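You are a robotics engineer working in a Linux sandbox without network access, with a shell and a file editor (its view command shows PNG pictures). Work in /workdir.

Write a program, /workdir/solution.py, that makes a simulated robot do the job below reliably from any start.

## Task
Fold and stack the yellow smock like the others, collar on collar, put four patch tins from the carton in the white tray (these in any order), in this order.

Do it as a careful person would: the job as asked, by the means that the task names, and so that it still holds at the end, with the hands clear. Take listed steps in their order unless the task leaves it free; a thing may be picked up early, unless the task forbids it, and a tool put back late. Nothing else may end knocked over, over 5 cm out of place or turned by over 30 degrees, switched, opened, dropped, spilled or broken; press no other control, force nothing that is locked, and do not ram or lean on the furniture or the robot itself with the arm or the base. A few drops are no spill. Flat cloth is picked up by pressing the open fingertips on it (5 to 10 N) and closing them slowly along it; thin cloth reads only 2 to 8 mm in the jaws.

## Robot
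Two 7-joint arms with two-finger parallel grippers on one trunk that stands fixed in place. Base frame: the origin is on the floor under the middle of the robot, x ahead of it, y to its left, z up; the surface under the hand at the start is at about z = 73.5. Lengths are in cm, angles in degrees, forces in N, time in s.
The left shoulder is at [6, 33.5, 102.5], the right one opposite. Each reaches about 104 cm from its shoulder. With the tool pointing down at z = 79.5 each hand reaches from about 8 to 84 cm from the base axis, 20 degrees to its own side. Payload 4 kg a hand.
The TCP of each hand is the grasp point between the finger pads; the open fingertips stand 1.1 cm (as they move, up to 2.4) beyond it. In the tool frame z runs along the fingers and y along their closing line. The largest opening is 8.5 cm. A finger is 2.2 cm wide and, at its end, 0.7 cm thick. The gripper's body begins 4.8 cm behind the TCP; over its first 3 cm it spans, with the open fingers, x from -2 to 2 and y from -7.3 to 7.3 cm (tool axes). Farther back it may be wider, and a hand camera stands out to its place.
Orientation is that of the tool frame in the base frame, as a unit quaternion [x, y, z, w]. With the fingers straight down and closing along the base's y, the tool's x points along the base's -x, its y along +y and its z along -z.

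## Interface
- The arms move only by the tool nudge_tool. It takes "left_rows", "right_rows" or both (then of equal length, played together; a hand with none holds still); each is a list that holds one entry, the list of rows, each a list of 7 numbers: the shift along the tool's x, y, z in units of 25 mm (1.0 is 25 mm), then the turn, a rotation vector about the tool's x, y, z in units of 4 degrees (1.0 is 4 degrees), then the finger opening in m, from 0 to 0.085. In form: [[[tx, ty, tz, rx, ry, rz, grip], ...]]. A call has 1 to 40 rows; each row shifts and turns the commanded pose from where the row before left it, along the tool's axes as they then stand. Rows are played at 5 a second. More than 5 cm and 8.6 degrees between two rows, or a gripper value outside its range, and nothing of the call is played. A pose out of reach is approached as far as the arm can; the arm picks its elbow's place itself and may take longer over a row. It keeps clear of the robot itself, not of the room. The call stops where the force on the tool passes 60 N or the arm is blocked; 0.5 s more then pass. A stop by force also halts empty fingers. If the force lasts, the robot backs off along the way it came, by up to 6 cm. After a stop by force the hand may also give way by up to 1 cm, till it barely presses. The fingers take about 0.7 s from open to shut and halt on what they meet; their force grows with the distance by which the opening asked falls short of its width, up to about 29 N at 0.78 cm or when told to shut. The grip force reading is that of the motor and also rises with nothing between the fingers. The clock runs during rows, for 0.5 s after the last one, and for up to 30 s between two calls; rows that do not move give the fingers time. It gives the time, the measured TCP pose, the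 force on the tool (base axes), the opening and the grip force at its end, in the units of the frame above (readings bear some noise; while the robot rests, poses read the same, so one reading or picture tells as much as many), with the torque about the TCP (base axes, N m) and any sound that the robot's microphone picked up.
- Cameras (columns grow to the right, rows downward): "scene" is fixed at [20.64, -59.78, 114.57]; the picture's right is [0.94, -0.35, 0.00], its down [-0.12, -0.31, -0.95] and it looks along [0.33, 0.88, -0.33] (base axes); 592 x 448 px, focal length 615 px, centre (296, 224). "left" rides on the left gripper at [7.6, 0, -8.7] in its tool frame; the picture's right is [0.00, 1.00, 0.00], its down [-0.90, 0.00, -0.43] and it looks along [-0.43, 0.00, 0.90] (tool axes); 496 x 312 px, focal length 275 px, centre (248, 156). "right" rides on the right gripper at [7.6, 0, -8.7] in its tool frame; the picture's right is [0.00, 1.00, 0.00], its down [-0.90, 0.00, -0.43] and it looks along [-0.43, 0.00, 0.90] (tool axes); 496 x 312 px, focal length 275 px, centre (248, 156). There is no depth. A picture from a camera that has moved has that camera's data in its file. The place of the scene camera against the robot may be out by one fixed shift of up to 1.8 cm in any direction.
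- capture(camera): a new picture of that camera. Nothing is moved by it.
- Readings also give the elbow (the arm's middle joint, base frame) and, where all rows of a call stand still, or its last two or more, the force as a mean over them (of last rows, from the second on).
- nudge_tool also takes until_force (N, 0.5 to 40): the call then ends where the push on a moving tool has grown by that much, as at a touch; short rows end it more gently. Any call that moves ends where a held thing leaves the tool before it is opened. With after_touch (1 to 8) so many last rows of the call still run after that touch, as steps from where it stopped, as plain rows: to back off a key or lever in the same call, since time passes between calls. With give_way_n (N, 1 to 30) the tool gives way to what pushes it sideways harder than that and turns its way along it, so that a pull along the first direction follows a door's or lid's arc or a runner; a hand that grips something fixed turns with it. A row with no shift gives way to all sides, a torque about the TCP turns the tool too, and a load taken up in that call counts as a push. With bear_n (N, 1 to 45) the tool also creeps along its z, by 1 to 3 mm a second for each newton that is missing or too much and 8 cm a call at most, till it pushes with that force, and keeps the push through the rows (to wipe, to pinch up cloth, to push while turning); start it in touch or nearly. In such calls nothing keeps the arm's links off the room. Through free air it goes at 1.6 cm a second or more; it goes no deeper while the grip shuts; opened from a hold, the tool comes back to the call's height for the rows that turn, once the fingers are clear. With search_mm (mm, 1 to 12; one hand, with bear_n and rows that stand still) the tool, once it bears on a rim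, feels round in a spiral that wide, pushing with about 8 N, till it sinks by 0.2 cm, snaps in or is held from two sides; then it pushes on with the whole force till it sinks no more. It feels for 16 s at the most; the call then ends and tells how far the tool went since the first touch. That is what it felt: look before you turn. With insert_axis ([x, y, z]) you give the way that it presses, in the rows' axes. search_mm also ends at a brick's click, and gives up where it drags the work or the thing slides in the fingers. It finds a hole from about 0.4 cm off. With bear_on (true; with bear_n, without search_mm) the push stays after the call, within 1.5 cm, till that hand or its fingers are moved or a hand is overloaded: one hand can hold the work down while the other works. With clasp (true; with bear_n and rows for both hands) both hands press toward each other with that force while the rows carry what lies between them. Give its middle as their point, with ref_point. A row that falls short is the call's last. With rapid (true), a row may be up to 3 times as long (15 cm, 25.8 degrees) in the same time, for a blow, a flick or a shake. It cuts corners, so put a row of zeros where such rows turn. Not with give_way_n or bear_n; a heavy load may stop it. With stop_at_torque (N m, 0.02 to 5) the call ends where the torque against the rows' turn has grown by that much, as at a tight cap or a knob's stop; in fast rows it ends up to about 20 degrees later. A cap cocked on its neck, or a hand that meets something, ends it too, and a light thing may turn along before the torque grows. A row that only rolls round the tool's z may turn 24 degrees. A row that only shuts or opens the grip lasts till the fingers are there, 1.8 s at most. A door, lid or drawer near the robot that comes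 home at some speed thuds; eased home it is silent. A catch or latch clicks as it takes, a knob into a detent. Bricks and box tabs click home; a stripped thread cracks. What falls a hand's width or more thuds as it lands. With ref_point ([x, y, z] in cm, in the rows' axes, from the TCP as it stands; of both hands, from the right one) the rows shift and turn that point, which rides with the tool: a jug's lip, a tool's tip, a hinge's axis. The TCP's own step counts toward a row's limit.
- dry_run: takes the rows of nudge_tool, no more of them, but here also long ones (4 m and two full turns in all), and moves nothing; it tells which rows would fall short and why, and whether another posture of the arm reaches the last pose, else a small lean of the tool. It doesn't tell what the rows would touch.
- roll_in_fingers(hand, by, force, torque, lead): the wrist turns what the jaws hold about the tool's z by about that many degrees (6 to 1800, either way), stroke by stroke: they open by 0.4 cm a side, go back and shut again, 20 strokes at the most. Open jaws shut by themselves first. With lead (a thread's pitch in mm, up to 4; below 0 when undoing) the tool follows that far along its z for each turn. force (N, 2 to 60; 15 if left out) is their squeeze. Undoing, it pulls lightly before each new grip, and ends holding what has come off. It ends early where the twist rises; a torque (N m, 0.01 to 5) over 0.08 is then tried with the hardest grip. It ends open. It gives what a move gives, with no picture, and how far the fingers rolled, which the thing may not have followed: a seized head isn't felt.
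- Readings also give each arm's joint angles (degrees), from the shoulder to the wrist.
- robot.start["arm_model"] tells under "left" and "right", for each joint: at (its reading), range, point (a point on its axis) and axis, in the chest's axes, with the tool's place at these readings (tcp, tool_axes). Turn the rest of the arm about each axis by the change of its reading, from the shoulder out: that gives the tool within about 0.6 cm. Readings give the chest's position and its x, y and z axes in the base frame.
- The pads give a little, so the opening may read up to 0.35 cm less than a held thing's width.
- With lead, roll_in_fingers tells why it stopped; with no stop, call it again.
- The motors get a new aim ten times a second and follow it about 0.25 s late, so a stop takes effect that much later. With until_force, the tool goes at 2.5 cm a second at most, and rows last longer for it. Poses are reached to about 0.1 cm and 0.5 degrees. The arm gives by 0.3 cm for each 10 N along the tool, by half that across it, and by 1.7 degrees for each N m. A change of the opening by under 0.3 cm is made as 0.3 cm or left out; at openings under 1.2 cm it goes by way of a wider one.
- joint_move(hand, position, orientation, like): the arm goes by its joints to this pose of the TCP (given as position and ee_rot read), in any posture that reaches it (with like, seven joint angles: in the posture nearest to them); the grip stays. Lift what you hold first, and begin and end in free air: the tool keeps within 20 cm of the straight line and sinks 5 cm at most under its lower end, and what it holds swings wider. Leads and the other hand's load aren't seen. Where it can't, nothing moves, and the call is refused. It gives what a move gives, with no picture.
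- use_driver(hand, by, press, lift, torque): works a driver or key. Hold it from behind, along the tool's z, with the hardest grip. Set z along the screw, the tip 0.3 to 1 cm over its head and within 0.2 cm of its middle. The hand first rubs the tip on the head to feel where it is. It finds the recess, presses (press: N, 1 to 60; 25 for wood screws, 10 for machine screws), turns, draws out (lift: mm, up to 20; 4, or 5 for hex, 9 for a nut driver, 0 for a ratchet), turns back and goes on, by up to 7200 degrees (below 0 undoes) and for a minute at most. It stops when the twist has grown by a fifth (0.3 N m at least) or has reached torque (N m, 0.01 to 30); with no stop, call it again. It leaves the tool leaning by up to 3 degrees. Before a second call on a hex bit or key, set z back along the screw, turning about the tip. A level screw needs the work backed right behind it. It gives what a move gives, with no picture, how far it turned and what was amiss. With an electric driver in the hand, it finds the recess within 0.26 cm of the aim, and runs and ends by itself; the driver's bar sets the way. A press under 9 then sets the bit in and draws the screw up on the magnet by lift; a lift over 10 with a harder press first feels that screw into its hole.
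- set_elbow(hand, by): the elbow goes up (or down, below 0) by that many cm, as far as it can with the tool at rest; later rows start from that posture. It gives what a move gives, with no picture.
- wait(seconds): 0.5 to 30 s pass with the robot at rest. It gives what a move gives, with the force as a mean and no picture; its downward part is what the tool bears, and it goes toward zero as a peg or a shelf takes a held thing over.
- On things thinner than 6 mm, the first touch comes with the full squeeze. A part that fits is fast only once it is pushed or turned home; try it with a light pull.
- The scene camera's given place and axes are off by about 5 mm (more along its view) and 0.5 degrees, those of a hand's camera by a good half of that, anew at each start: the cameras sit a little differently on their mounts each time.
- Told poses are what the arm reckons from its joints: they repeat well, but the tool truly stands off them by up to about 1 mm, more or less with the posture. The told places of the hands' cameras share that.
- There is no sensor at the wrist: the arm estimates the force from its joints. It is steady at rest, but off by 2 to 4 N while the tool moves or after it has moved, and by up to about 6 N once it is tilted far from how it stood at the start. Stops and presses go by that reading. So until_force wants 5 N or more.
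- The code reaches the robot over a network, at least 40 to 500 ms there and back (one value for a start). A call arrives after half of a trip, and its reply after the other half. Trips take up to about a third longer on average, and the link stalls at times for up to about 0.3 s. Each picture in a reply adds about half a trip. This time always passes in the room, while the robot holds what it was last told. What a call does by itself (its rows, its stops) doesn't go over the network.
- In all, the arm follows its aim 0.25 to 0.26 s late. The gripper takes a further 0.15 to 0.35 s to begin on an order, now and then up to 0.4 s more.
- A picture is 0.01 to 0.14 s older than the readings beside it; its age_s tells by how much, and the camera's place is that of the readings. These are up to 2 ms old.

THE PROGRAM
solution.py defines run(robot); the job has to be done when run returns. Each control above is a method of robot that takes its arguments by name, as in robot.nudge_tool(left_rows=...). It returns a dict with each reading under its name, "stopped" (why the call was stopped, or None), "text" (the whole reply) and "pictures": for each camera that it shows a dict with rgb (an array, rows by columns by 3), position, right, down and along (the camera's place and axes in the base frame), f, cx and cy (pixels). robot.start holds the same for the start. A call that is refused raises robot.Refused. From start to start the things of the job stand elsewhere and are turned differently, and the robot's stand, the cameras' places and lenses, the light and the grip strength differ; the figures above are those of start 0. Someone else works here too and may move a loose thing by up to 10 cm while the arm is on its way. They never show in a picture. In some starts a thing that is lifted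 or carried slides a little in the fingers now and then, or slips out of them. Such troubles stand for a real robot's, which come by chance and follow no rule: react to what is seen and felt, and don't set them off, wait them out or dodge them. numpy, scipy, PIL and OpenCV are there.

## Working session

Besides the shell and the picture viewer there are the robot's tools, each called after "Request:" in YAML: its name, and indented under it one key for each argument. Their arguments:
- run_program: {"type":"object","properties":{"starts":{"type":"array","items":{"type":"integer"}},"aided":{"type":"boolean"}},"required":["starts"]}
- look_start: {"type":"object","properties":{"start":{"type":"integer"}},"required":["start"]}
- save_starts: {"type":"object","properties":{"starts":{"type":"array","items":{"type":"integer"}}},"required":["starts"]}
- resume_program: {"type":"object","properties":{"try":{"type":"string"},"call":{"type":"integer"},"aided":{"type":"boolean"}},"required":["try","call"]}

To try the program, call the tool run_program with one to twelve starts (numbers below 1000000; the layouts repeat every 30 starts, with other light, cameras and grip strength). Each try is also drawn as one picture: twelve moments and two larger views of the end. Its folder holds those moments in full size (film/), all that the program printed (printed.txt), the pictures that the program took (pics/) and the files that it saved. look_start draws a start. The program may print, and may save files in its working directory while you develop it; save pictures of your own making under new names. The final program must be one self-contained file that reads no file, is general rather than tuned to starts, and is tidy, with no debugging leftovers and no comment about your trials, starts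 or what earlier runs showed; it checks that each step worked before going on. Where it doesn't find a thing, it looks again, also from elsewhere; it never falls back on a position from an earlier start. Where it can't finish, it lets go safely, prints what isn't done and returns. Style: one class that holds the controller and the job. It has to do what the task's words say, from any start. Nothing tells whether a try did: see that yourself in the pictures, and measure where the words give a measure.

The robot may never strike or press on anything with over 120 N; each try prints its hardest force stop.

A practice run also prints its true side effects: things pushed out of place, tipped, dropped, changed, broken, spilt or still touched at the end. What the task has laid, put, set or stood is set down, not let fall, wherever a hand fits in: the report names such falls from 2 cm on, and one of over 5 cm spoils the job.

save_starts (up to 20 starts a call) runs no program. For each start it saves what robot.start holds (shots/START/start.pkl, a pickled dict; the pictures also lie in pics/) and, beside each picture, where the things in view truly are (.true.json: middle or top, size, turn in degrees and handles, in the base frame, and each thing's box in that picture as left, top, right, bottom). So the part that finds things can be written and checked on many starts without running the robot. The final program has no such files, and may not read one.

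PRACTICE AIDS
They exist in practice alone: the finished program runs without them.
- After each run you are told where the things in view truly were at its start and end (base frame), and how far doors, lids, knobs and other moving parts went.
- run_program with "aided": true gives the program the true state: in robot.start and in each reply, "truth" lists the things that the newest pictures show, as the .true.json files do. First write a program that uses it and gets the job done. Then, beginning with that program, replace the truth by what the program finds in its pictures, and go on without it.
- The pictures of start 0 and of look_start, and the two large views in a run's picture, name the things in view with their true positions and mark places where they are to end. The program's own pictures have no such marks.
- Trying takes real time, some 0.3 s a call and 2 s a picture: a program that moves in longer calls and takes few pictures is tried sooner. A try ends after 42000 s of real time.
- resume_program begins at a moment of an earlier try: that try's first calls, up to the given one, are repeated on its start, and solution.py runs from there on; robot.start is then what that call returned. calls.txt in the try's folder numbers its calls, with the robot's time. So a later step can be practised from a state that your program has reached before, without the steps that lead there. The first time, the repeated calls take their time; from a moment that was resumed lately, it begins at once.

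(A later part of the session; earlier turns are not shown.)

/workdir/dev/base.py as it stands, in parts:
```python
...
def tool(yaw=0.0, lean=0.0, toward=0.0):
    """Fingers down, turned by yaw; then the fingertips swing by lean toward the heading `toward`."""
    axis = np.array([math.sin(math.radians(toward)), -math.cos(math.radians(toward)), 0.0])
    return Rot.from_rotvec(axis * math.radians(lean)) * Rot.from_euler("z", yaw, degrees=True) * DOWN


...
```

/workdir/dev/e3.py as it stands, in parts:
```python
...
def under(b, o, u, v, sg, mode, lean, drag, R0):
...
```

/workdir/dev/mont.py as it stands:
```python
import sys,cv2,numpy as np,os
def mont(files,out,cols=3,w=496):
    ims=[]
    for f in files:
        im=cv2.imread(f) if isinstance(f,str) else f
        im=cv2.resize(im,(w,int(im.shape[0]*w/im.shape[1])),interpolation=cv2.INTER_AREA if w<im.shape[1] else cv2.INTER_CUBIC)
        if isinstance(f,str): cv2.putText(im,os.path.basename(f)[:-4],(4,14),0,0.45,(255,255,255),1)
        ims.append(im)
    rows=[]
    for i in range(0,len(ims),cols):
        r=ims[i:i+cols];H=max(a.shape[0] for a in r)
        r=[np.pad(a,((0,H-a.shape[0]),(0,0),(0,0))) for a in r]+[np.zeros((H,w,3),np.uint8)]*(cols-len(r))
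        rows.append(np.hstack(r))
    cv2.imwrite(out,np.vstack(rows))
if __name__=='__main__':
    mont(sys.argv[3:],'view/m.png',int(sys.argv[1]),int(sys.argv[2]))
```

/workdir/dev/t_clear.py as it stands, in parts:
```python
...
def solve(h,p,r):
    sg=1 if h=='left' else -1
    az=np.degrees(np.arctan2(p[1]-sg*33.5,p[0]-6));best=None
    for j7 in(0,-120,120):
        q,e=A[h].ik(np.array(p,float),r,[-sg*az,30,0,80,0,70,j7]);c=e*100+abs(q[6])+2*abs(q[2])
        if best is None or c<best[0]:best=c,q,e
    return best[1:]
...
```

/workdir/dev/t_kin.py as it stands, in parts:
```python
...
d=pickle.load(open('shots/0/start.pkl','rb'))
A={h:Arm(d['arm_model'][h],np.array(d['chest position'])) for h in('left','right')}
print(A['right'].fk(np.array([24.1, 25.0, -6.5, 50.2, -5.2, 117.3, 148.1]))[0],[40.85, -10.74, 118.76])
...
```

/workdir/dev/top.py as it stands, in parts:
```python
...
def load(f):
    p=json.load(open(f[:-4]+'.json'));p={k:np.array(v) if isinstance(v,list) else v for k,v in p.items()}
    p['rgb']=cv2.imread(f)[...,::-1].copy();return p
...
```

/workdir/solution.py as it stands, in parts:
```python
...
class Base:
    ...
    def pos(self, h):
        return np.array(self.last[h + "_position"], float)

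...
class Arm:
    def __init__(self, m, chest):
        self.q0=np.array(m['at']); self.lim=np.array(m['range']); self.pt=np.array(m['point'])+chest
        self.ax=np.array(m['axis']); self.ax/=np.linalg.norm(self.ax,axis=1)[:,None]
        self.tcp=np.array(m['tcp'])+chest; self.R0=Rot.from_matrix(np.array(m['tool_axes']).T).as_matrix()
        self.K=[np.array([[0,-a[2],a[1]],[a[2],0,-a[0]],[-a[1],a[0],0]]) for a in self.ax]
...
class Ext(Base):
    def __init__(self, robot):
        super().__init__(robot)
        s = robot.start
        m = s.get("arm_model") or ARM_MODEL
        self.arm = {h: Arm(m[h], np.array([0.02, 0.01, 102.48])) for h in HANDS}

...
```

View /workdir/view/m.png

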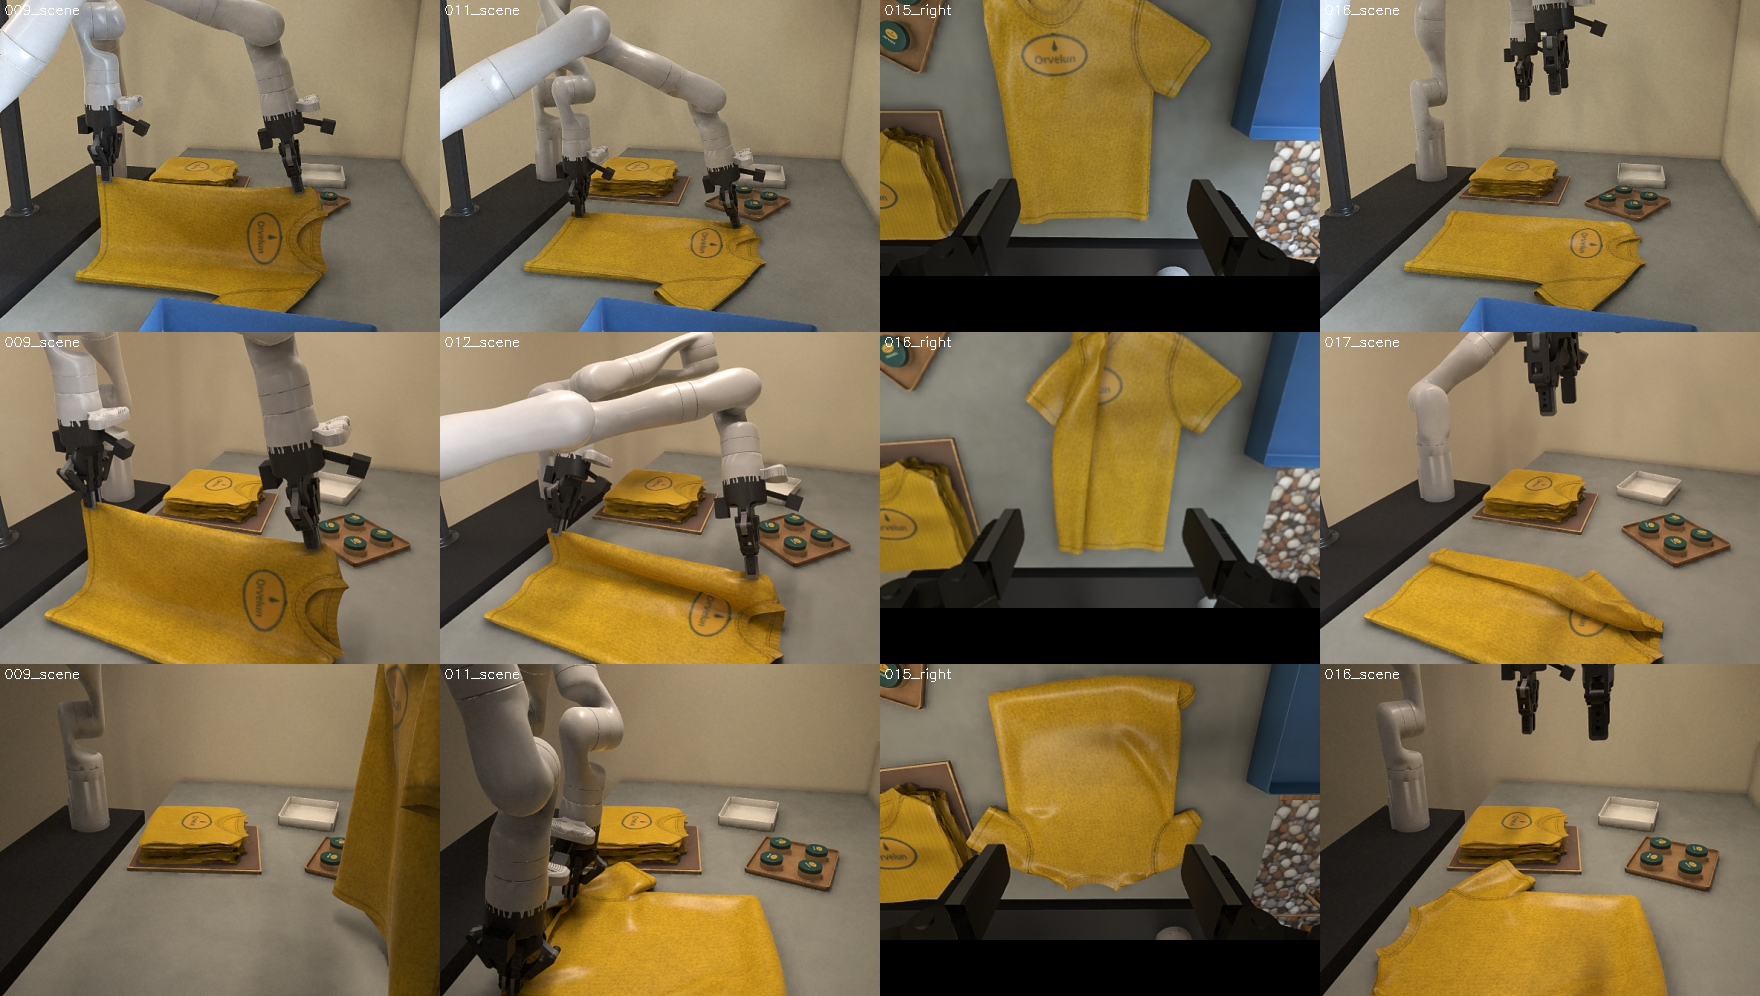

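```bash
cd /workdir
cat > dev/t_col.py <<'E'
import sys;sys.path.insert(0,'dev')
import pickle,json,numpy as np,cv2
from base import *
def proj(p,P):
    D=np.array(P)-p['position'];w=D@p['along'];return np.array([p['cx']+p['f']*(D@p['right'])/w,p['cy']+p['f']*(D@p['down'])/w]).T
fm=np.zeros((312,496))
out=[]
for s in range(30):
    d=pickle.load(open(f'shots/{s}/start.pkl','rb'))
    for c in('left','right'):
        im=d['pictures'][c]['rgb'].astype(float)
        fm+=(im.max(2)<45)
        if s in(0,4,12,17,26,27,28,13):
            b=cv2.GaussianBlur(im,(0,0),0.8)+3
            sat=1-b.min(2)/b.max(2)
            g=(sat<0.3)&(b.max(2)>55)
            wb=np.median((b/b.mean(2,keepdims=True))[g],axis=0)
            n=b/wb
            y=(n[...,1]-n[...,2])/n[...,0]
            out.append(cv2.applyColorMap(np.clip(y*350,0,255).astype('u1'),cv2.COLORMAP_TURBO))
            print(s,c,wb.round(2))
from mont import mont
out[-1]=cv2.cvtColor((fm/60*255).astype('u1'),cv2.COLOR_GRAY2BGR)
mont(out,'view/m.png',4,400)
m=fm>20
for r in range(190,312,15):
    k=np.flatnonzero(np.diff(np.r_[0,m[r],0]));print(r,k)
E
python3 dev/t_col.py
```

```text
0 left [1.09 1.03 0.88]
0 right [1.06 1.02 0.91]
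4 left [1.11 1.01 0.88]
4 right [1.08 1.   0.91]
12 left [1.12 1.   0.87]
12 right [1.14 1.   0.85]
13 left [1.03 1.03 0.94]
13 right [1.05 1.03 0.92]
17 left [1.08 1.04 0.88]
17 right [1.13 1.03 0.85]
26 left [1.07 1.03 0.9 ]
26 right [1.11 1.02 0.86]
27 left [0.97 1.04 0.99]
27 right [0.96 1.04 1.  ]
28 left [1.06 1.03 0.91]
28 right [1.11 1.01 0.88]
190 []
205 [138 147 349 359]
220 [106 115 127 151 345 369 380 389]
235 [ 93  94  95 106 114 153 343 378 390 403]
250 [ 82  96 104 148 348 388 400 414]
265 [ 68 143 354 427]
280 [ 46 137 361 451]
295 [  0 130 367 496]
310 [  0 121 375 496]
```

View /workdir/view/m.png

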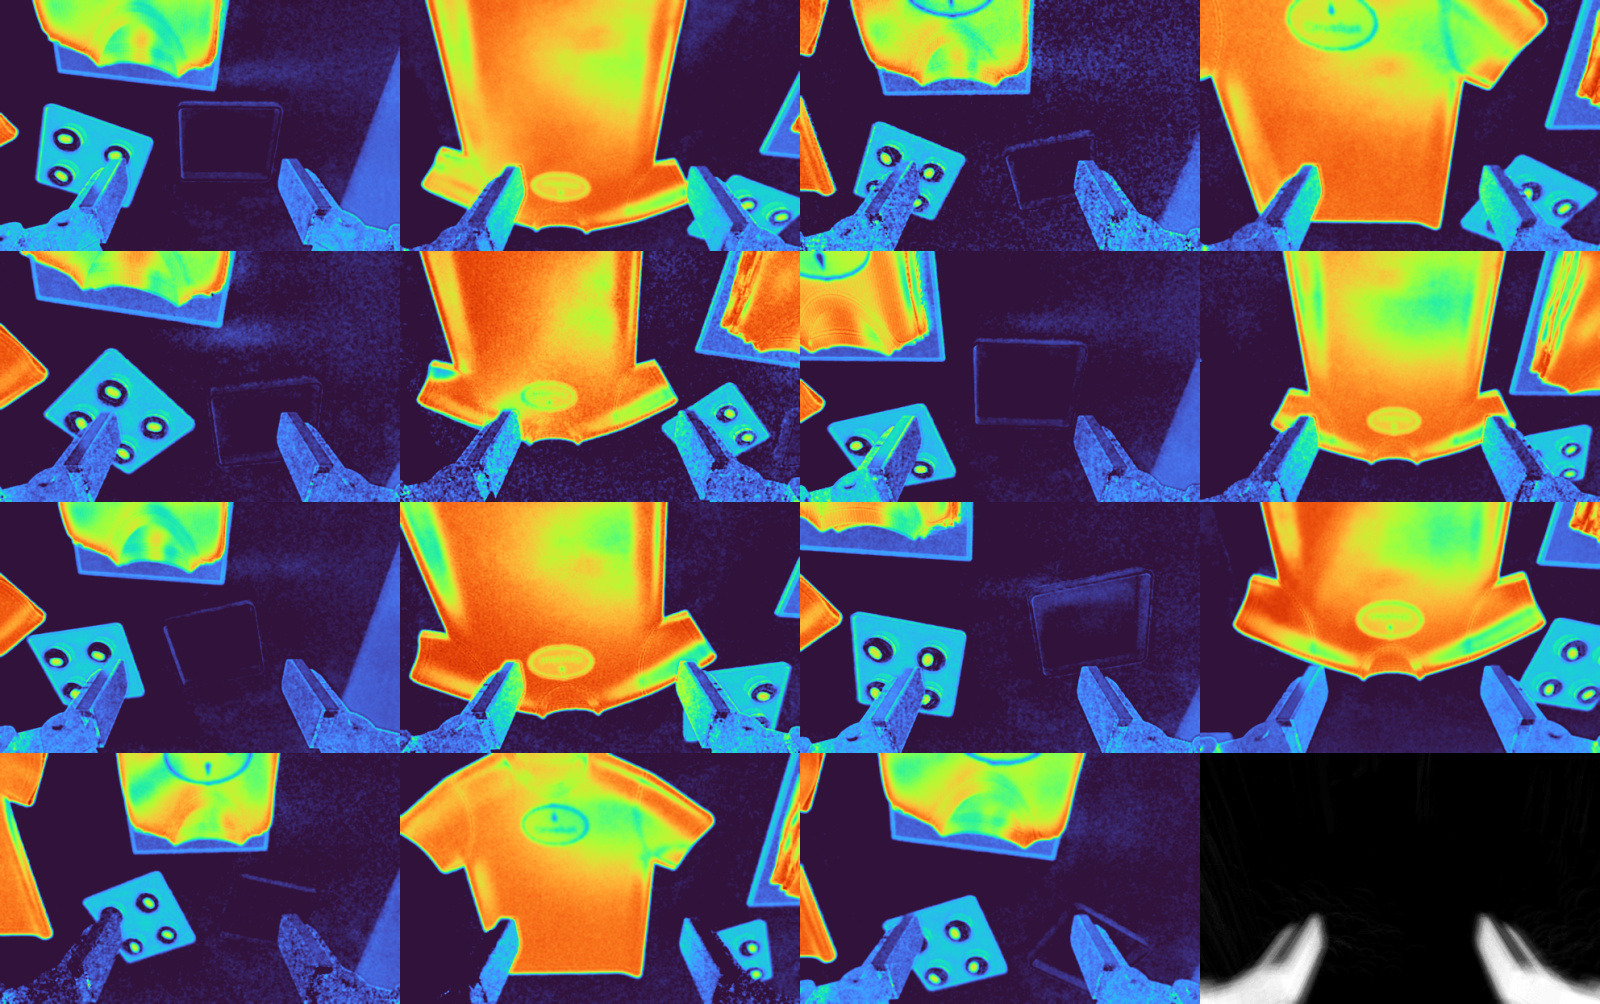

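```bash
cd /workdir
cat > dev/main.py <<'E'
"""Fold the smock, stack it on its pile, then move four tins from the carton to the tray."""
import math

import cv2
import numpy as np
from scipy import ndimage
from scipy.optimize import least_squares
from scipy.spatial import cKDTree
from scipy.spatial.transform import Rotation as Rot

HANDS = ("left", "right")
SIDE = {"left": 1, "right": -1}
TABLE = 73.5
WIDE = 8.5

# The table is mapped from above on a grid of CELL cm.
CELL = 0.25
GRID = np.dstack(np.meshgrid(np.arange(12, 100, CELL), np.arange(-65, 85, CELL), indexing="ij"))


class Failure(Exception):
    """A step could not be done."""


def unit(angle):
    return np.array([math.cos(math.radians(angle)), math.sin(math.radians(angle))])


def heading(vector):
    return math.degrees(math.atan2(vector[1], vector[0]))


def wrap(angle):
    return (angle + 180) % 360 - 180


def tool(yaw, lean=0.0, toward=0.0):
    """Fingers down, closing across the heading yaw, their tips swung by lean toward a heading."""
    swing = Rot.from_rotvec(np.r_[unit(toward - 90), 0] * math.radians(lean))
    return swing * Rot.from_euler("z", yaw, degrees=True) * Rot.from_quat([0, 1, 0, 0])


def tip_length(opening):
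    """How far the fingertips stand beyond the TCP."""
    return math.sqrt(32.66 - (opening / 2 - 0.55) ** 2) - 3.29


def tips_at(xy, z, rot, opening=0.6):
    """TCP position that has the fingertips over xy with their lowest corner at z."""
    axes = rot.as_matrix()
    corner = abs(axes[2, 0]) * 1.1 + abs(axes[2, 1]) * (opening / 2 + 0.7)
    return np.array([xy[0], xy[1], z + corner]) - axes[:, 2] * tip_length(opening)


class Frame:
    """A place and heading on the table: u runs along the heading, v to its left."""

    def __init__(self, origin, angle):
        self.origin, self.angle = np.array(origin, float), float(angle)
        self.axes = np.array([unit(angle), unit(angle + 90)])

    def world(self, uv):
        return self.origin + np.asarray(uv) @ self.axes

    def local(self, xy):
        return (np.asarray(xy) - self.origin) @ self.axes.T


class Job:
    def __init__(self, robot):
        self.robot = robot
        self.state = robot.start
        self.model = robot.start["arm_model"]
        self.chest = np.array(robot.start["chest position"])
        self.grip = {hand: WIDE for hand in HANDS}

    # ---------------------------------------------------------------- arms

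    def position(self, hand):
        return np.array(self.state[hand + "_position"])

    def rotation(self, hand):
        return Rot.from_quat(self.state[hand + "_ee_rot"])

    def forward(self, hand, joints):
        """TCP, tool axes, and a point and the axis of each joint, at these joint angles."""
        model = self.model[hand]
        turn, shift, points, axes = np.eye(3), self.chest.copy(), [], []
        steps = Rot.from_rotvec(np.array(model["axis"]) * np.radians(joints - model["at"])[:, None]).as_matrix()
        for point, axis, step in zip(np.array(model["point"]), np.array(model["axis"]), steps):
            points.append(turn @ point + shift)
            axes.append(turn @ axis)
            shift, turn = shift + turn @ (point - step @ point), turn @ step
        return turn @ model["tcp"] + shift, turn @ np.array(model["tool_axes"]).T, np.array(points), np.array(axes)

    def posture(self, hand, position, rot, swing=0.0):
        """Joint angles for a pose, the elbow up and swung outward by swing; and what they miss it by."""
        low, high = np.array(self.model[hand]["range"]).T + [[3], [-3]]
        bearing = heading(position[:2] - self.model[hand]["point"][1][:2])
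        roll = wrap(SIDE[hand] * (bearing - heading(rot.apply([1, 0, 0]))))
        joints = np.array([-SIDE[hand] * bearing - swing, 35, -1.5 * swing, 80, 0, 60, np.clip(roll, -165, 165)])
        ease = np.array([0.05, 1, 1, 1, 1, 1, 1])
        for _ in range(80):
            tcp, axes, points, spins = self.forward(hand, joints)
            miss = np.r_[position - tcp, 30 * (rot * Rot.from_matrix(axes).inv()).as_rotvec()]
            if np.abs(miss).max() < 0.03:
                break
            slope = np.vstack([np.cross(spins, tcp - points).T, 30 * spins.T]) * ease
            change = ease * np.degrees(slope.T @ np.linalg.solve(slope @ slope.T + 4 * np.eye(6), miss))
            joints = np.clip(joints + change * min(1, 15 / np.abs(change).max()), low, high)
        return joints, np.abs(miss).max()

    def jump(self, hand, position, rot, swing=0.0):
        """Go to a pose by the joints, which also settles the arm's posture."""
        position = np.array(position, float)
        joints, _ = self.posture(hand, position, rot, swing)
        self.state = self.robot.joint_move(hand=hand, position=position.tolist(),
                                           orientation=rot.as_quat().tolist(), like=joints.tolist())

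    def rows(self, ways, step, turn):
        """Rows that take the hands together through waypoints (position, rotation, opening; None keeps)."""
        now = {hand: (self.position(hand), self.rotation(hand), self.grip[hand]) for hand in ways}
        rows = {hand: [] for hand in ways}
        for goals in zip(*ways.values()):
            legs, count = {}, 1
            for hand, goal in zip(ways, goals):
                (p0, r0, _), goal = now[hand], tuple(goal) + (None,) * (3 - len(goal))
                now[hand] = p1, r1, opening = tuple(old if new is None else new for old, new in zip(now[hand], goal))
                legs[hand] = shift, spin, _, _ = np.subtract(p1, p0), (r0.inv() * r1).as_rotvec(), r0, opening
                count = max(count, math.ceil(np.linalg.norm(shift) / step - 0.01),
                            math.ceil(math.degrees(np.linalg.norm(spin)) / turn))
            for hand, (shift, spin, r0, opening) in legs.items():
                for i in range(count):
                    along = (r0 * Rot.from_rotvec(spin * i / count)).inv().apply(shift / count)
                    rows[hand].append(np.r_[along / 2.5, np.degrees(spin) / count / 4, opening / 100].tolist())
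        return rows

    def move(self, ways, step=4.5, turn=8.0, **options):
        """Play waypoints; tells whether the hands got to the last one."""
        rows = self.rows(ways, step, turn)
        for first in range(0, len(next(iter(rows.values()))), 40):
            part = {hand + "_rows": [rows[hand][first:first + 40]] for hand in rows}
            self.state = self.robot.nudge_tool(**part, **options)
            for hand in rows:
                self.grip[hand] = round(part[hand + "_rows"][0][-1][6] * 100, 3)
            if self.state["stopped"] or "out of reach" in self.state["text"]:
                return False
        return True

    # ---------------------------------------------------------------- seeing

    def picture(self, camera):
        return self.robot.capture(camera=camera)["pictures"][camera]

    @staticmethod
    def balanced(picture):
        """The picture's colours with the grey table made neutral."""
        rgb = cv2.GaussianBlur(picture["rgb"].astype(np.float32), (0, 0), 0.7) + 3
        plain = (rgb.min(2) > 0.7 * rgb.max(2)) & (rgb.max(2) > 55)
        if plain.mean() < 0.02:
            return rgb
        return rgb / np.median((rgb / rgb.mean(2, keepdims=True))[plain], axis=0)

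    @staticmethod
    def unhidden(picture):
        """The part of a hand camera's picture that the open fingers leave free."""
        free = np.ones(picture["rgb"].shape[:2], np.float32)
        finger = np.array([[-0.325, 0.15], [-0.43, 0.15], [-0.58, 0.24], [-0.75, 0.42], [-1, 0.48], [-1, 0.7],
                           [-0.43, 0.7], [-0.325, 0.33]])
        for side in (1, -1):
            corners = finger * [side, 1] * picture["f"] + [picture["cx"], picture["cy"]]
            cv2.fillPoly(free, [corners.round().astype(np.int32)], 0)
        return free

    def top_view(self, pictures, z):
        """Colours of the plane at height z on the grid, each cell from the picture that sees it most steeply."""
        colours, best = np.ones(GRID.shape[:2] + (3,), np.float32), np.zeros(GRID.shape[:2])
        for picture in pictures:
            ray = np.dstack([GRID, np.full(GRID.shape[:2], z)]) - picture["position"]
            depth = np.maximum(ray @ picture["along"], 1e-3)
            col, row = ((picture[middle] - 0.5 + picture["f"] * (ray @ picture[axis]) / depth).astype(np.float32)
                        for middle, axis in (("cx", "right"), ("cy", "down")))
            seen = cv2.remap(self.unhidden(picture), col, row, cv2.INTER_LINEAR) > 0.99
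            steep = seen * -ray[..., 2] / np.linalg.norm(ray, axis=2)
            better = steep > best
            colours[better] = cv2.remap(self.balanced(picture), col, row, cv2.INTER_LINEAR)[better]
            best = np.maximum(best, steep)
        return colours, best > 0

    @staticmethod
    def yellow(colours):
        red, green, blue = np.moveaxis(colours, -1, 0)
        return (green - blue > 0.25 * red) & (green - blue > 0.55 * (red - blue)) & (red > 0.9 * green)

    def cloths(self, pictures, z):
        """Masks of the yellow cloths on the plane at z, largest first, and of what is in sight."""
        colours, seen = self.top_view(pictures, z)
        mask = ndimage.binary_fill_holes(ndimage.binary_closing(self.yellow(colours), iterations=2))
        labels, count = ndimage.label(ndimage.binary_opening(mask, iterations=2))
        parts = [labels == i for i in range(1, count + 1)]
        return sorted((p for p in parts if p.sum() * CELL ** 2 > 150), key=np.sum, reverse=True), seen

    @staticmethod
    def outline(mask):
        contours, _ = cv2.findContours(mask.astype(np.uint8), cv2.RETR_EXTERNAL, cv2.CHAIN_APPROX_NONE)
        cols, rows = max(contours, key=len)[:, 0].T
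        return ndimage.gaussian_filter1d(GRID[rows, cols], 1.5, axis=0, mode="wrap")

    def mirror_frame(self, mask, angles):
        """The cloth's axis of symmetry, sought among these headings."""
        edge, middle = self.outline(mask), GRID[mask].mean(0)
        tree = cKDTree(edge)

        def frame(fit):
            return Frame(middle + unit(fit[0] + 90) * fit[1], fit[0])

        def gaps(fit):
            return tree.query(frame(fit).world(frame(fit).local(edge[::2]) * [1, -1]))[0]

        first = min(angles, key=lambda angle: gaps([angle, 0]).mean())
        return frame(least_squares(gaps, [first, 0], loss="soft_l1", f_scale=0.4, diff_step=None, x_scale=[2, 1]).x)

    @staticmethod
    def span(points, axis, low, high):
        """Typical least and greatest coordinate along axis, over a band of the other coordinate."""
        bands = [points[np.abs(points[:, 1 - axis] - at) < 0.3, axis] for at in np.linspace(low, high, 12)]
        bands = [band for band in bands if len(band)]
        if not bands:
            raise Failure("the cloth is not where it should be")
        return np.median([band.min() for band in bands]), np.median([band.max() for band in bands])

    def logo(self, picture, near, z):
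        """Direction in which the camera sees the middle of the dark oval nearest to a place, or None."""
        rgb = self.balanced(picture)
        cloth = self.yellow(rgb)
        inside = ndimage.binary_fill_holes(ndimage.binary_closing(cloth, iterations=3))
        red = rgb[..., 0]
        ink = inside & (red < 0.75 * cv2.medianBlur(np.clip(red, 0, 255).astype(np.uint8), 21))
        ovals = ndimage.binary_opening(ndimage.binary_fill_holes(ndimage.binary_dilation(ink)), iterations=6)
        labels, count = ndimage.label(ovals)
        found = []
        for i in range(1, count + 1):
            rays = self.rays(picture, *np.nonzero(labels == i))
            spots = picture["position"][:2] + rays[:, :2] * (z - picture["position"][2]) / rays[:, 2:]
            area = cv2.contourArea(cv2.convexHull(spots.astype(np.float32)))
            if 30 < area < 140:
                found.append(cv2.fitEllipse(cv2.convexHull(spots.astype(np.float32)))[0])
        found = [spot for spot in found if np.linalg.norm(np.subtract(spot, near)) < 12]
        return np.r_[found[0], z] - picture["position"] if len(found) == 1 else None

    @staticmethod
    def rays(picture, rows, cols):
        return (picture["along"] + np.outer(cols + 0.5 - picture["cx"], picture["right"]) / picture["f"]
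                + np.outer(rows + 0.5 - picture["cy"], picture["down"]) / picture["f"])

    def look(self, places):
        """Pictures from above; places holds each hand's list of (x, y, z, lean)."""
        pictures = {hand: [] for hand in places}
        for spots in zip(*places.values()):
            self.move({hand: [(spot[:3], tool(180, spot[3]), WIDE)] for hand, spot in zip(places, spots)})
            for hand in places:
                pictures[hand].append(self.picture(hand))
        return pictures

    def survey(self):
        """Bring both arms into their working posture and take in the whole table."""
        for hand in HANDS:
            self.move({hand: [(np.r_[self.position(hand)[:2], 108],)]})
        self.jump("left", (42, 36, 112), tool(180, 5))
        self.jump("right", (42, -12, 112), tool(180, 5))
        return self.look({"left": [(42, 36, 112, 5), (62, 36, 112, 22)], "right": [(42, -12, 112, 5), (60, -12, 112, 22)]})

    def measure_smock(self, pictures):
        """Learn the outline of the smock as it lies open; its frame runs from the hem's middle to the collar."""
        parts, _ = self.cloths(pictures, TABLE + 0.6)
        if not parts or parts[0].sum() * CELL ** 2 < 1200:
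            raise Failure("no open smock in sight")
        frame = self.mirror_frame(parts[0], range(0, 180, 2))
        cells = frame.local(GRID[parts[0]])
        if cells[np.abs(cells[:, 1]) > 0.9 * cells[:, 1].max(), 0].mean() < 0:
            frame, cells = Frame(frame.origin, wrap(frame.angle + 180)), -cells
        self.smock = Frame(frame.world([self.span(cells, 0, -12, 12)[0], 0]), frame.angle)
        self.body = self.smock.local(GRID[parts[0]])
        self.shape = self.smock.local(self.outline(parts[0]))
        self.length = self.body[:, 0].max()

    def measure_pile(self, pictures, near):
        """The top garment of the pile; its frame runs from the middle of its fold to the collar."""
        parts, _ = self.cloths(pictures, self.pile_top - 0.5)
        parts = [p for p in parts if np.linalg.norm(GRID[p].mean(0) - near) < 18]
        if not parts:
            raise Failure("no pile in sight")
        mask = parts[-1]
        angle = cv2.minAreaRect(GRID[mask].astype(np.float32))[2]
        frame = self.mirror_frame(mask, [angle + quarter + d for quarter in (0, 90) for d in range(-6, 7)])
        cells = frame.local(GRID[mask])
        low, high = cells[:, 0].min(), cells[:, 0].max()
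        if (cells[:, 0] > high - 2.5).sum() > (cells[:, 0] < low + 2.5).sum():
            frame, cells = Frame(frame.origin, frame.angle + 180), -cells
        fold, (right, left) = self.span(cells, 0, -8, 8)[0], self.span(cells, 1, -8, 6)
        self.pile = Frame(frame.world([fold, (left + right) / 2]), wrap(frame.angle))
        self.pile_size = np.array([cells[:, 0].max() - fold, left - right]) + CELL

    def find_pile(self, pictures):
        parts, _ = self.cloths(pictures, TABLE + 6)
        middles = [GRID[p].mean(0) for p in parts]
        middles = [m for m in middles if np.linalg.norm(m - self.smock.world([self.length / 2, 0])) > 25]
        if not middles:
            raise Failure("no pile in sight")
        x, y = middles[0]
        views = self.look({"left": [(x + 12, y + 10, 108, 5), (x + 12, y - 10, 108, 5), (x + 5, y, 113, 12)]})["left"]
        rays = [self.logo(view, middles[0], TABLE + 6) for view in views[:2]]
        self.pile_top = TABLE + 7
        if all(ray is not None for ray in rays):
            reach = np.linalg.lstsq(np.c_[rays[0], -rays[1]], views[1]["position"] - views[0]["position"])[0]
            self.pile_top = views[0]["position"][2] + reach[0] * rays[0][2]
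        self.measure_pile(views[2:], middles[0])

    def track_smock(self, guess, kept):
        """Look at the smock again and fit the part of its outline that is still unfolded; gives its cells."""
        y = guess.world([self.length / 2, 0])[1]
        self.move({"left": [(self.position("left") + [0, 0, 8],), ((42, y + 42, 108), tool(180, 5), WIDE)],
                   "right": [(self.position("right") + [0, 0, 8],), ((60, y, 110), tool(180, 22), WIDE)]})
        pictures = self.look({"right": [(60, y, 110, 22), (40, y, 110, 5)]})["right"]
        parts, _ = self.cloths(pictures, TABLE + 0.8)
        middle = guess.world([self.length / 2, 0])
        parts = [p for p in parts if np.linalg.norm(GRID[p].mean(0) - middle) < 18]
        if not parts:
            raise Failure("the smock is not in sight")
        tree, points = cKDTree(self.outline(parts[0])), self.shape[kept]
        fits = [least_squares(lambda fit: tree.query(Frame(fit[:2], fit[2]).world(points))[0],
                              np.r_[guess.world([0, off]), guess.angle], loss="soft_l1", f_scale=0.3)
                for off in (-4, 0, 4)]
        best = min(fits, key=lambda fit: fit.cost)
        self.smock, self.misfit = Frame(best.x[:2], best.x[2]), best.fun.mean()
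        return self.smock.local(GRID[parts[0]])

    # ---------------------------------------------------------------- cloth

    def pinch(self, spots, rots, surface, opening=4.0):
        """Press the open fingertips of both hands on the cloth and close them along it."""
        def above(height):
            return {hand: [(tips_at(spots[hand], surface + height, rots[hand], opening), rots[hand], opening)]
                    for hand in spots}

        self.move(above(1.3))
        self.move(above(-0.6), step=0.5, until_force=5)
        self.move({hand: [(None, None, opening / 2), (None, None, 0)] for hand in spots}, bear_n=7)

    def release(self, away):
        self.move({hand: [(None, None, 3.0), (self.position(hand) + np.r_[away, 4],)] for hand in HANDS})

    def crease_ends(self, side, v):
        """Where to pinch the lengthwise crease at v: near the hem and near the shoulder."""
        shoulder = self.span(self.body, 0, side * v - 0.5, side * v + 0.5)[1]
        return np.array([[2.5, side * v], [shoulder - 2.8, side * v]])

    def fold_side(self, side, v, drag):
        """Lift the crease till the side hangs from it, then lay it down outward so that the side goes under."""
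        near, far = self.smock.world(self.crease_ends(side, v))
        angle, out = self.smock.angle, side * self.smock.axes[1]
        spots = {"left": near, "right": far}
        rots = {"left": tool(180 + angle), "right": tool(180 + angle, 15, angle)}
        swing = float(np.clip(-1.5 * (min(far[1], far[1] - 18 * out[1]) + 10), 0, 35))
        self.jump("right", tips_at(far, TABLE + 12, rots["right"]), rots["right"], swing)
        self.jump("left", tips_at(near, TABLE + 12, rots["left"]), rots["left"])
        self.pinch(spots, rots, TABLE + 0.2)

        def path(points):
            return {hand: [(tips_at(spots[hand] + out * s, TABLE + h, rots[hand]), rots[hand]) for s, h in points]
                    for hand in HANDS}

        self.move(path(self.LIFT), step=3)
        self.peek()
        self.move(path(self.LAY[:1]), step=self.PACE)
        self.peek()
        self.move(path(self.LAY[1:] + [(drag, 0.9)]), step=self.PACE)
        self.release(out * 2)
        return Frame(self.smock.origin + out * (drag + 1.5), angle)

    def stack(self, u, right, left):
        """Lift the strip by its middle, so that it hangs in half, and draw it down onto the pile."""
        frame, pile = self.smock, self.pile
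        across = {"left": left - 2.2, "right": right + 2.2}
        spots = {hand: frame.world([u, across[hand]]) for hand in HANDS}
        rots = {hand: tool(frame.angle - 90) for hand in HANDS}
        for hand in ("left", "right"):
            self.jump(hand, tips_at(spots[hand], TABLE + 12, rots[hand]), rots[hand])
        self.pinch(spots, rots, TABLE + 0.6, self.BITE)
        half = (across["left"] - across["right"]) / 2
        hang = self.length - u

        def over_pile(hand, along, height, lean):
            rot = tool(pile.angle - 90, *lean[hand])
            return tips_at(pile.world([along, SIDE[hand] * half]), self.pile_top + height, rot), rot

        apart = {"left": (8, -90), "right": (12, 90)}
        back = {"left": (22, -135), "right": (12, 90)}
        self.move({hand: [(tips_at(spots[hand], TABLE + 8, rots[hand]),),
                          (tips_at(spots[hand], self.pile_top + hang + 2, rots[hand]), tool(frame.angle - 90, *apart[hand]))]
                   for hand in HANDS}, step=3)
        self.peek()
        self.move({hand: [over_pile(hand, hang + 6, hang + 2, apart), over_pile(hand, hang + 6, hang - 5, apart)]
                   for hand in HANDS}, step=3.5)
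        self.peek()
        self.move({hand: [over_pile(hand, hang - 6, hang - 7, apart), over_pile(hand, 6, 4.5, back),
                          over_pile(hand, 2, 2.5, back)] for hand in HANDS}, step=2.5)
        self.peek()
        self.release(-pile.axes[0] * 1.5)
E
cat > dev/dbg.py <<'E'


import time, pickle
class Dbg(Job):
    LIFT = [(-1, 3), (-16, 19)]
    LAY = [(-10, 13), (-3, 3.5)]
    PACE = 2.5
    BITE = 4.5

    def move(self, ways, **kw):
        t, c = time.time(), self.state["clock"]
        ok = super().move(ways, **kw)
        L = self.state
        self.log(f"[{L['clock']:.1f} +{L['clock']-c:.1f}s real {time.time()-t:.0f}]", *[f"{h[0]}{np.round(L[h+'_position'],1).tolist()} F{L[h+'_contact_force']} o{L[h+'_opening']} J{np.round(L[h+'_joint angles']).astype(int).tolist()}" for h in ways])
        if not ok and "until_force" not in kw:
            print("SHORT", L["clock"], L["stopped"], *[l[:230] for l in L["text"].split("\n") if "reach" in l])
        return ok

    def jump(self, hand, *a, **k):
        c = self.state["clock"]
        super().jump(hand, *a, **k)
        self.log("jump", hand, round(self.state["clock"] - c, 1), self.state[hand + "_joint angles"], self.state["stopped"])

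    def log(self, *a):
        with open("log.txt", "a") as f:
            print(*a, file=f)

    def picture(self, cam):
        r = self.robot.capture(camera=cam)
        t = r.get("truth") or []
        for x in (t["things"] if isinstance(t, dict) else t):
            if x["name"] == "yellow rain smock":
                self.true = x
        return r["pictures"][cam]

    def tell(self, tag):
        x = getattr(self, "true", None)
        if x:
            c = self.smock.local(np.array(x["own_corners"] + [x["neck"]])[:, :2])
            print(tag, "TRUE hem,hem,sl,sl,neck", np.round(c, 1).tolist(), "top", x["top_z"])

    def peek(self):
        for c in ("left", "right", "scene"):
            self.picture(c)
        self.log("peek", self.state["clock"], getattr(self, "true", None))

def which(robot, table):
    key = np.array(robot.start["pictures"]["scene"]["position"])
    return min(table, key=lambda k: np.linalg.norm(KEYS[k] - key))
E
cat > dev/mk.sh <<'E'
#!/bin/bash
cd /workdir
python3 - <<'P' > dev/keys.py
import pickle,glob
print("KEYS =",{int(f.split('/')[1]):pickle.load(open(f,'rb'))['pictures']['scene']['position'].tolist() for f in glob.glob('shots/*/start.pkl')})
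P
sed '/^def run(robot)/,$d' dev/main.py | cat - dev/dbg.py dev/keys.py $1 > solution.py
python3 -c "import solution"
E
chmod +x dev/mk.sh
cat > dev/h0.py <<'E'
def run(robot):
    j = Dbg(robot)
    p = j.survey()
    j.measure_smock(p["right"] + p["left"])
    print("smock", j.smock.origin.round(1), round(j.smock.angle, 1), j.length.round(1), np.round(j.span(j.body, 1, 3, 22), 1)); j.tell("flat")
    j.find_pile(p["left"])
    print("pile", j.pile.world([j.pile_size[0] / 2, 0]).round(1), round(j.pile.angle, 1), j.pile_size.round(1), round(j.pile_top, 1))
    j.move({"left": [((42, 30, 108), tool(180), 0)], "right": [((60, -20, 100), tool(180, 15))]})
    print("empty", j.state["left_opening"], j.state["left_finger_force"])
    c = j.smock.world([25, 0])[1]
    for y, sw in ((c - 12, 0), (c - 12, 35)):
        try:
            j.move({"left": [((40, 10, 100), tool(180))]})
            j.jump("right", (68, y, 86), tool(180, 15), sw)
            j.jump("left", (27.5, y, 86), tool(180))
            j.move({"left": [((27.5, y, 79),), ((27.5, y + 16, 95),), ((27.5, y - 2, 79),)], "right": [((68, y, 79),), ((68, y + 16, 95),), ((68, y - 2, 79),)]})
            print(y, sw, j.state["left_joint angles"], j.state["right_joint angles"]); j.picture("scene")
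        except robot.Refused as e:
            print(y, sw, "refused", e)
    rows = j.rows({"left": [((27.5, y - 15, 79),), ((20, 30, 79),)], "right": [((68, y + 16, 79),), ((90, y, 79),)]}, 20, 30)
    print(robot.dry_run(left_rows=[rows["left"]], right_rows=[rows["right"]]))
E
dev/mk.sh dev/h0.py
```

```text
(no output)
```

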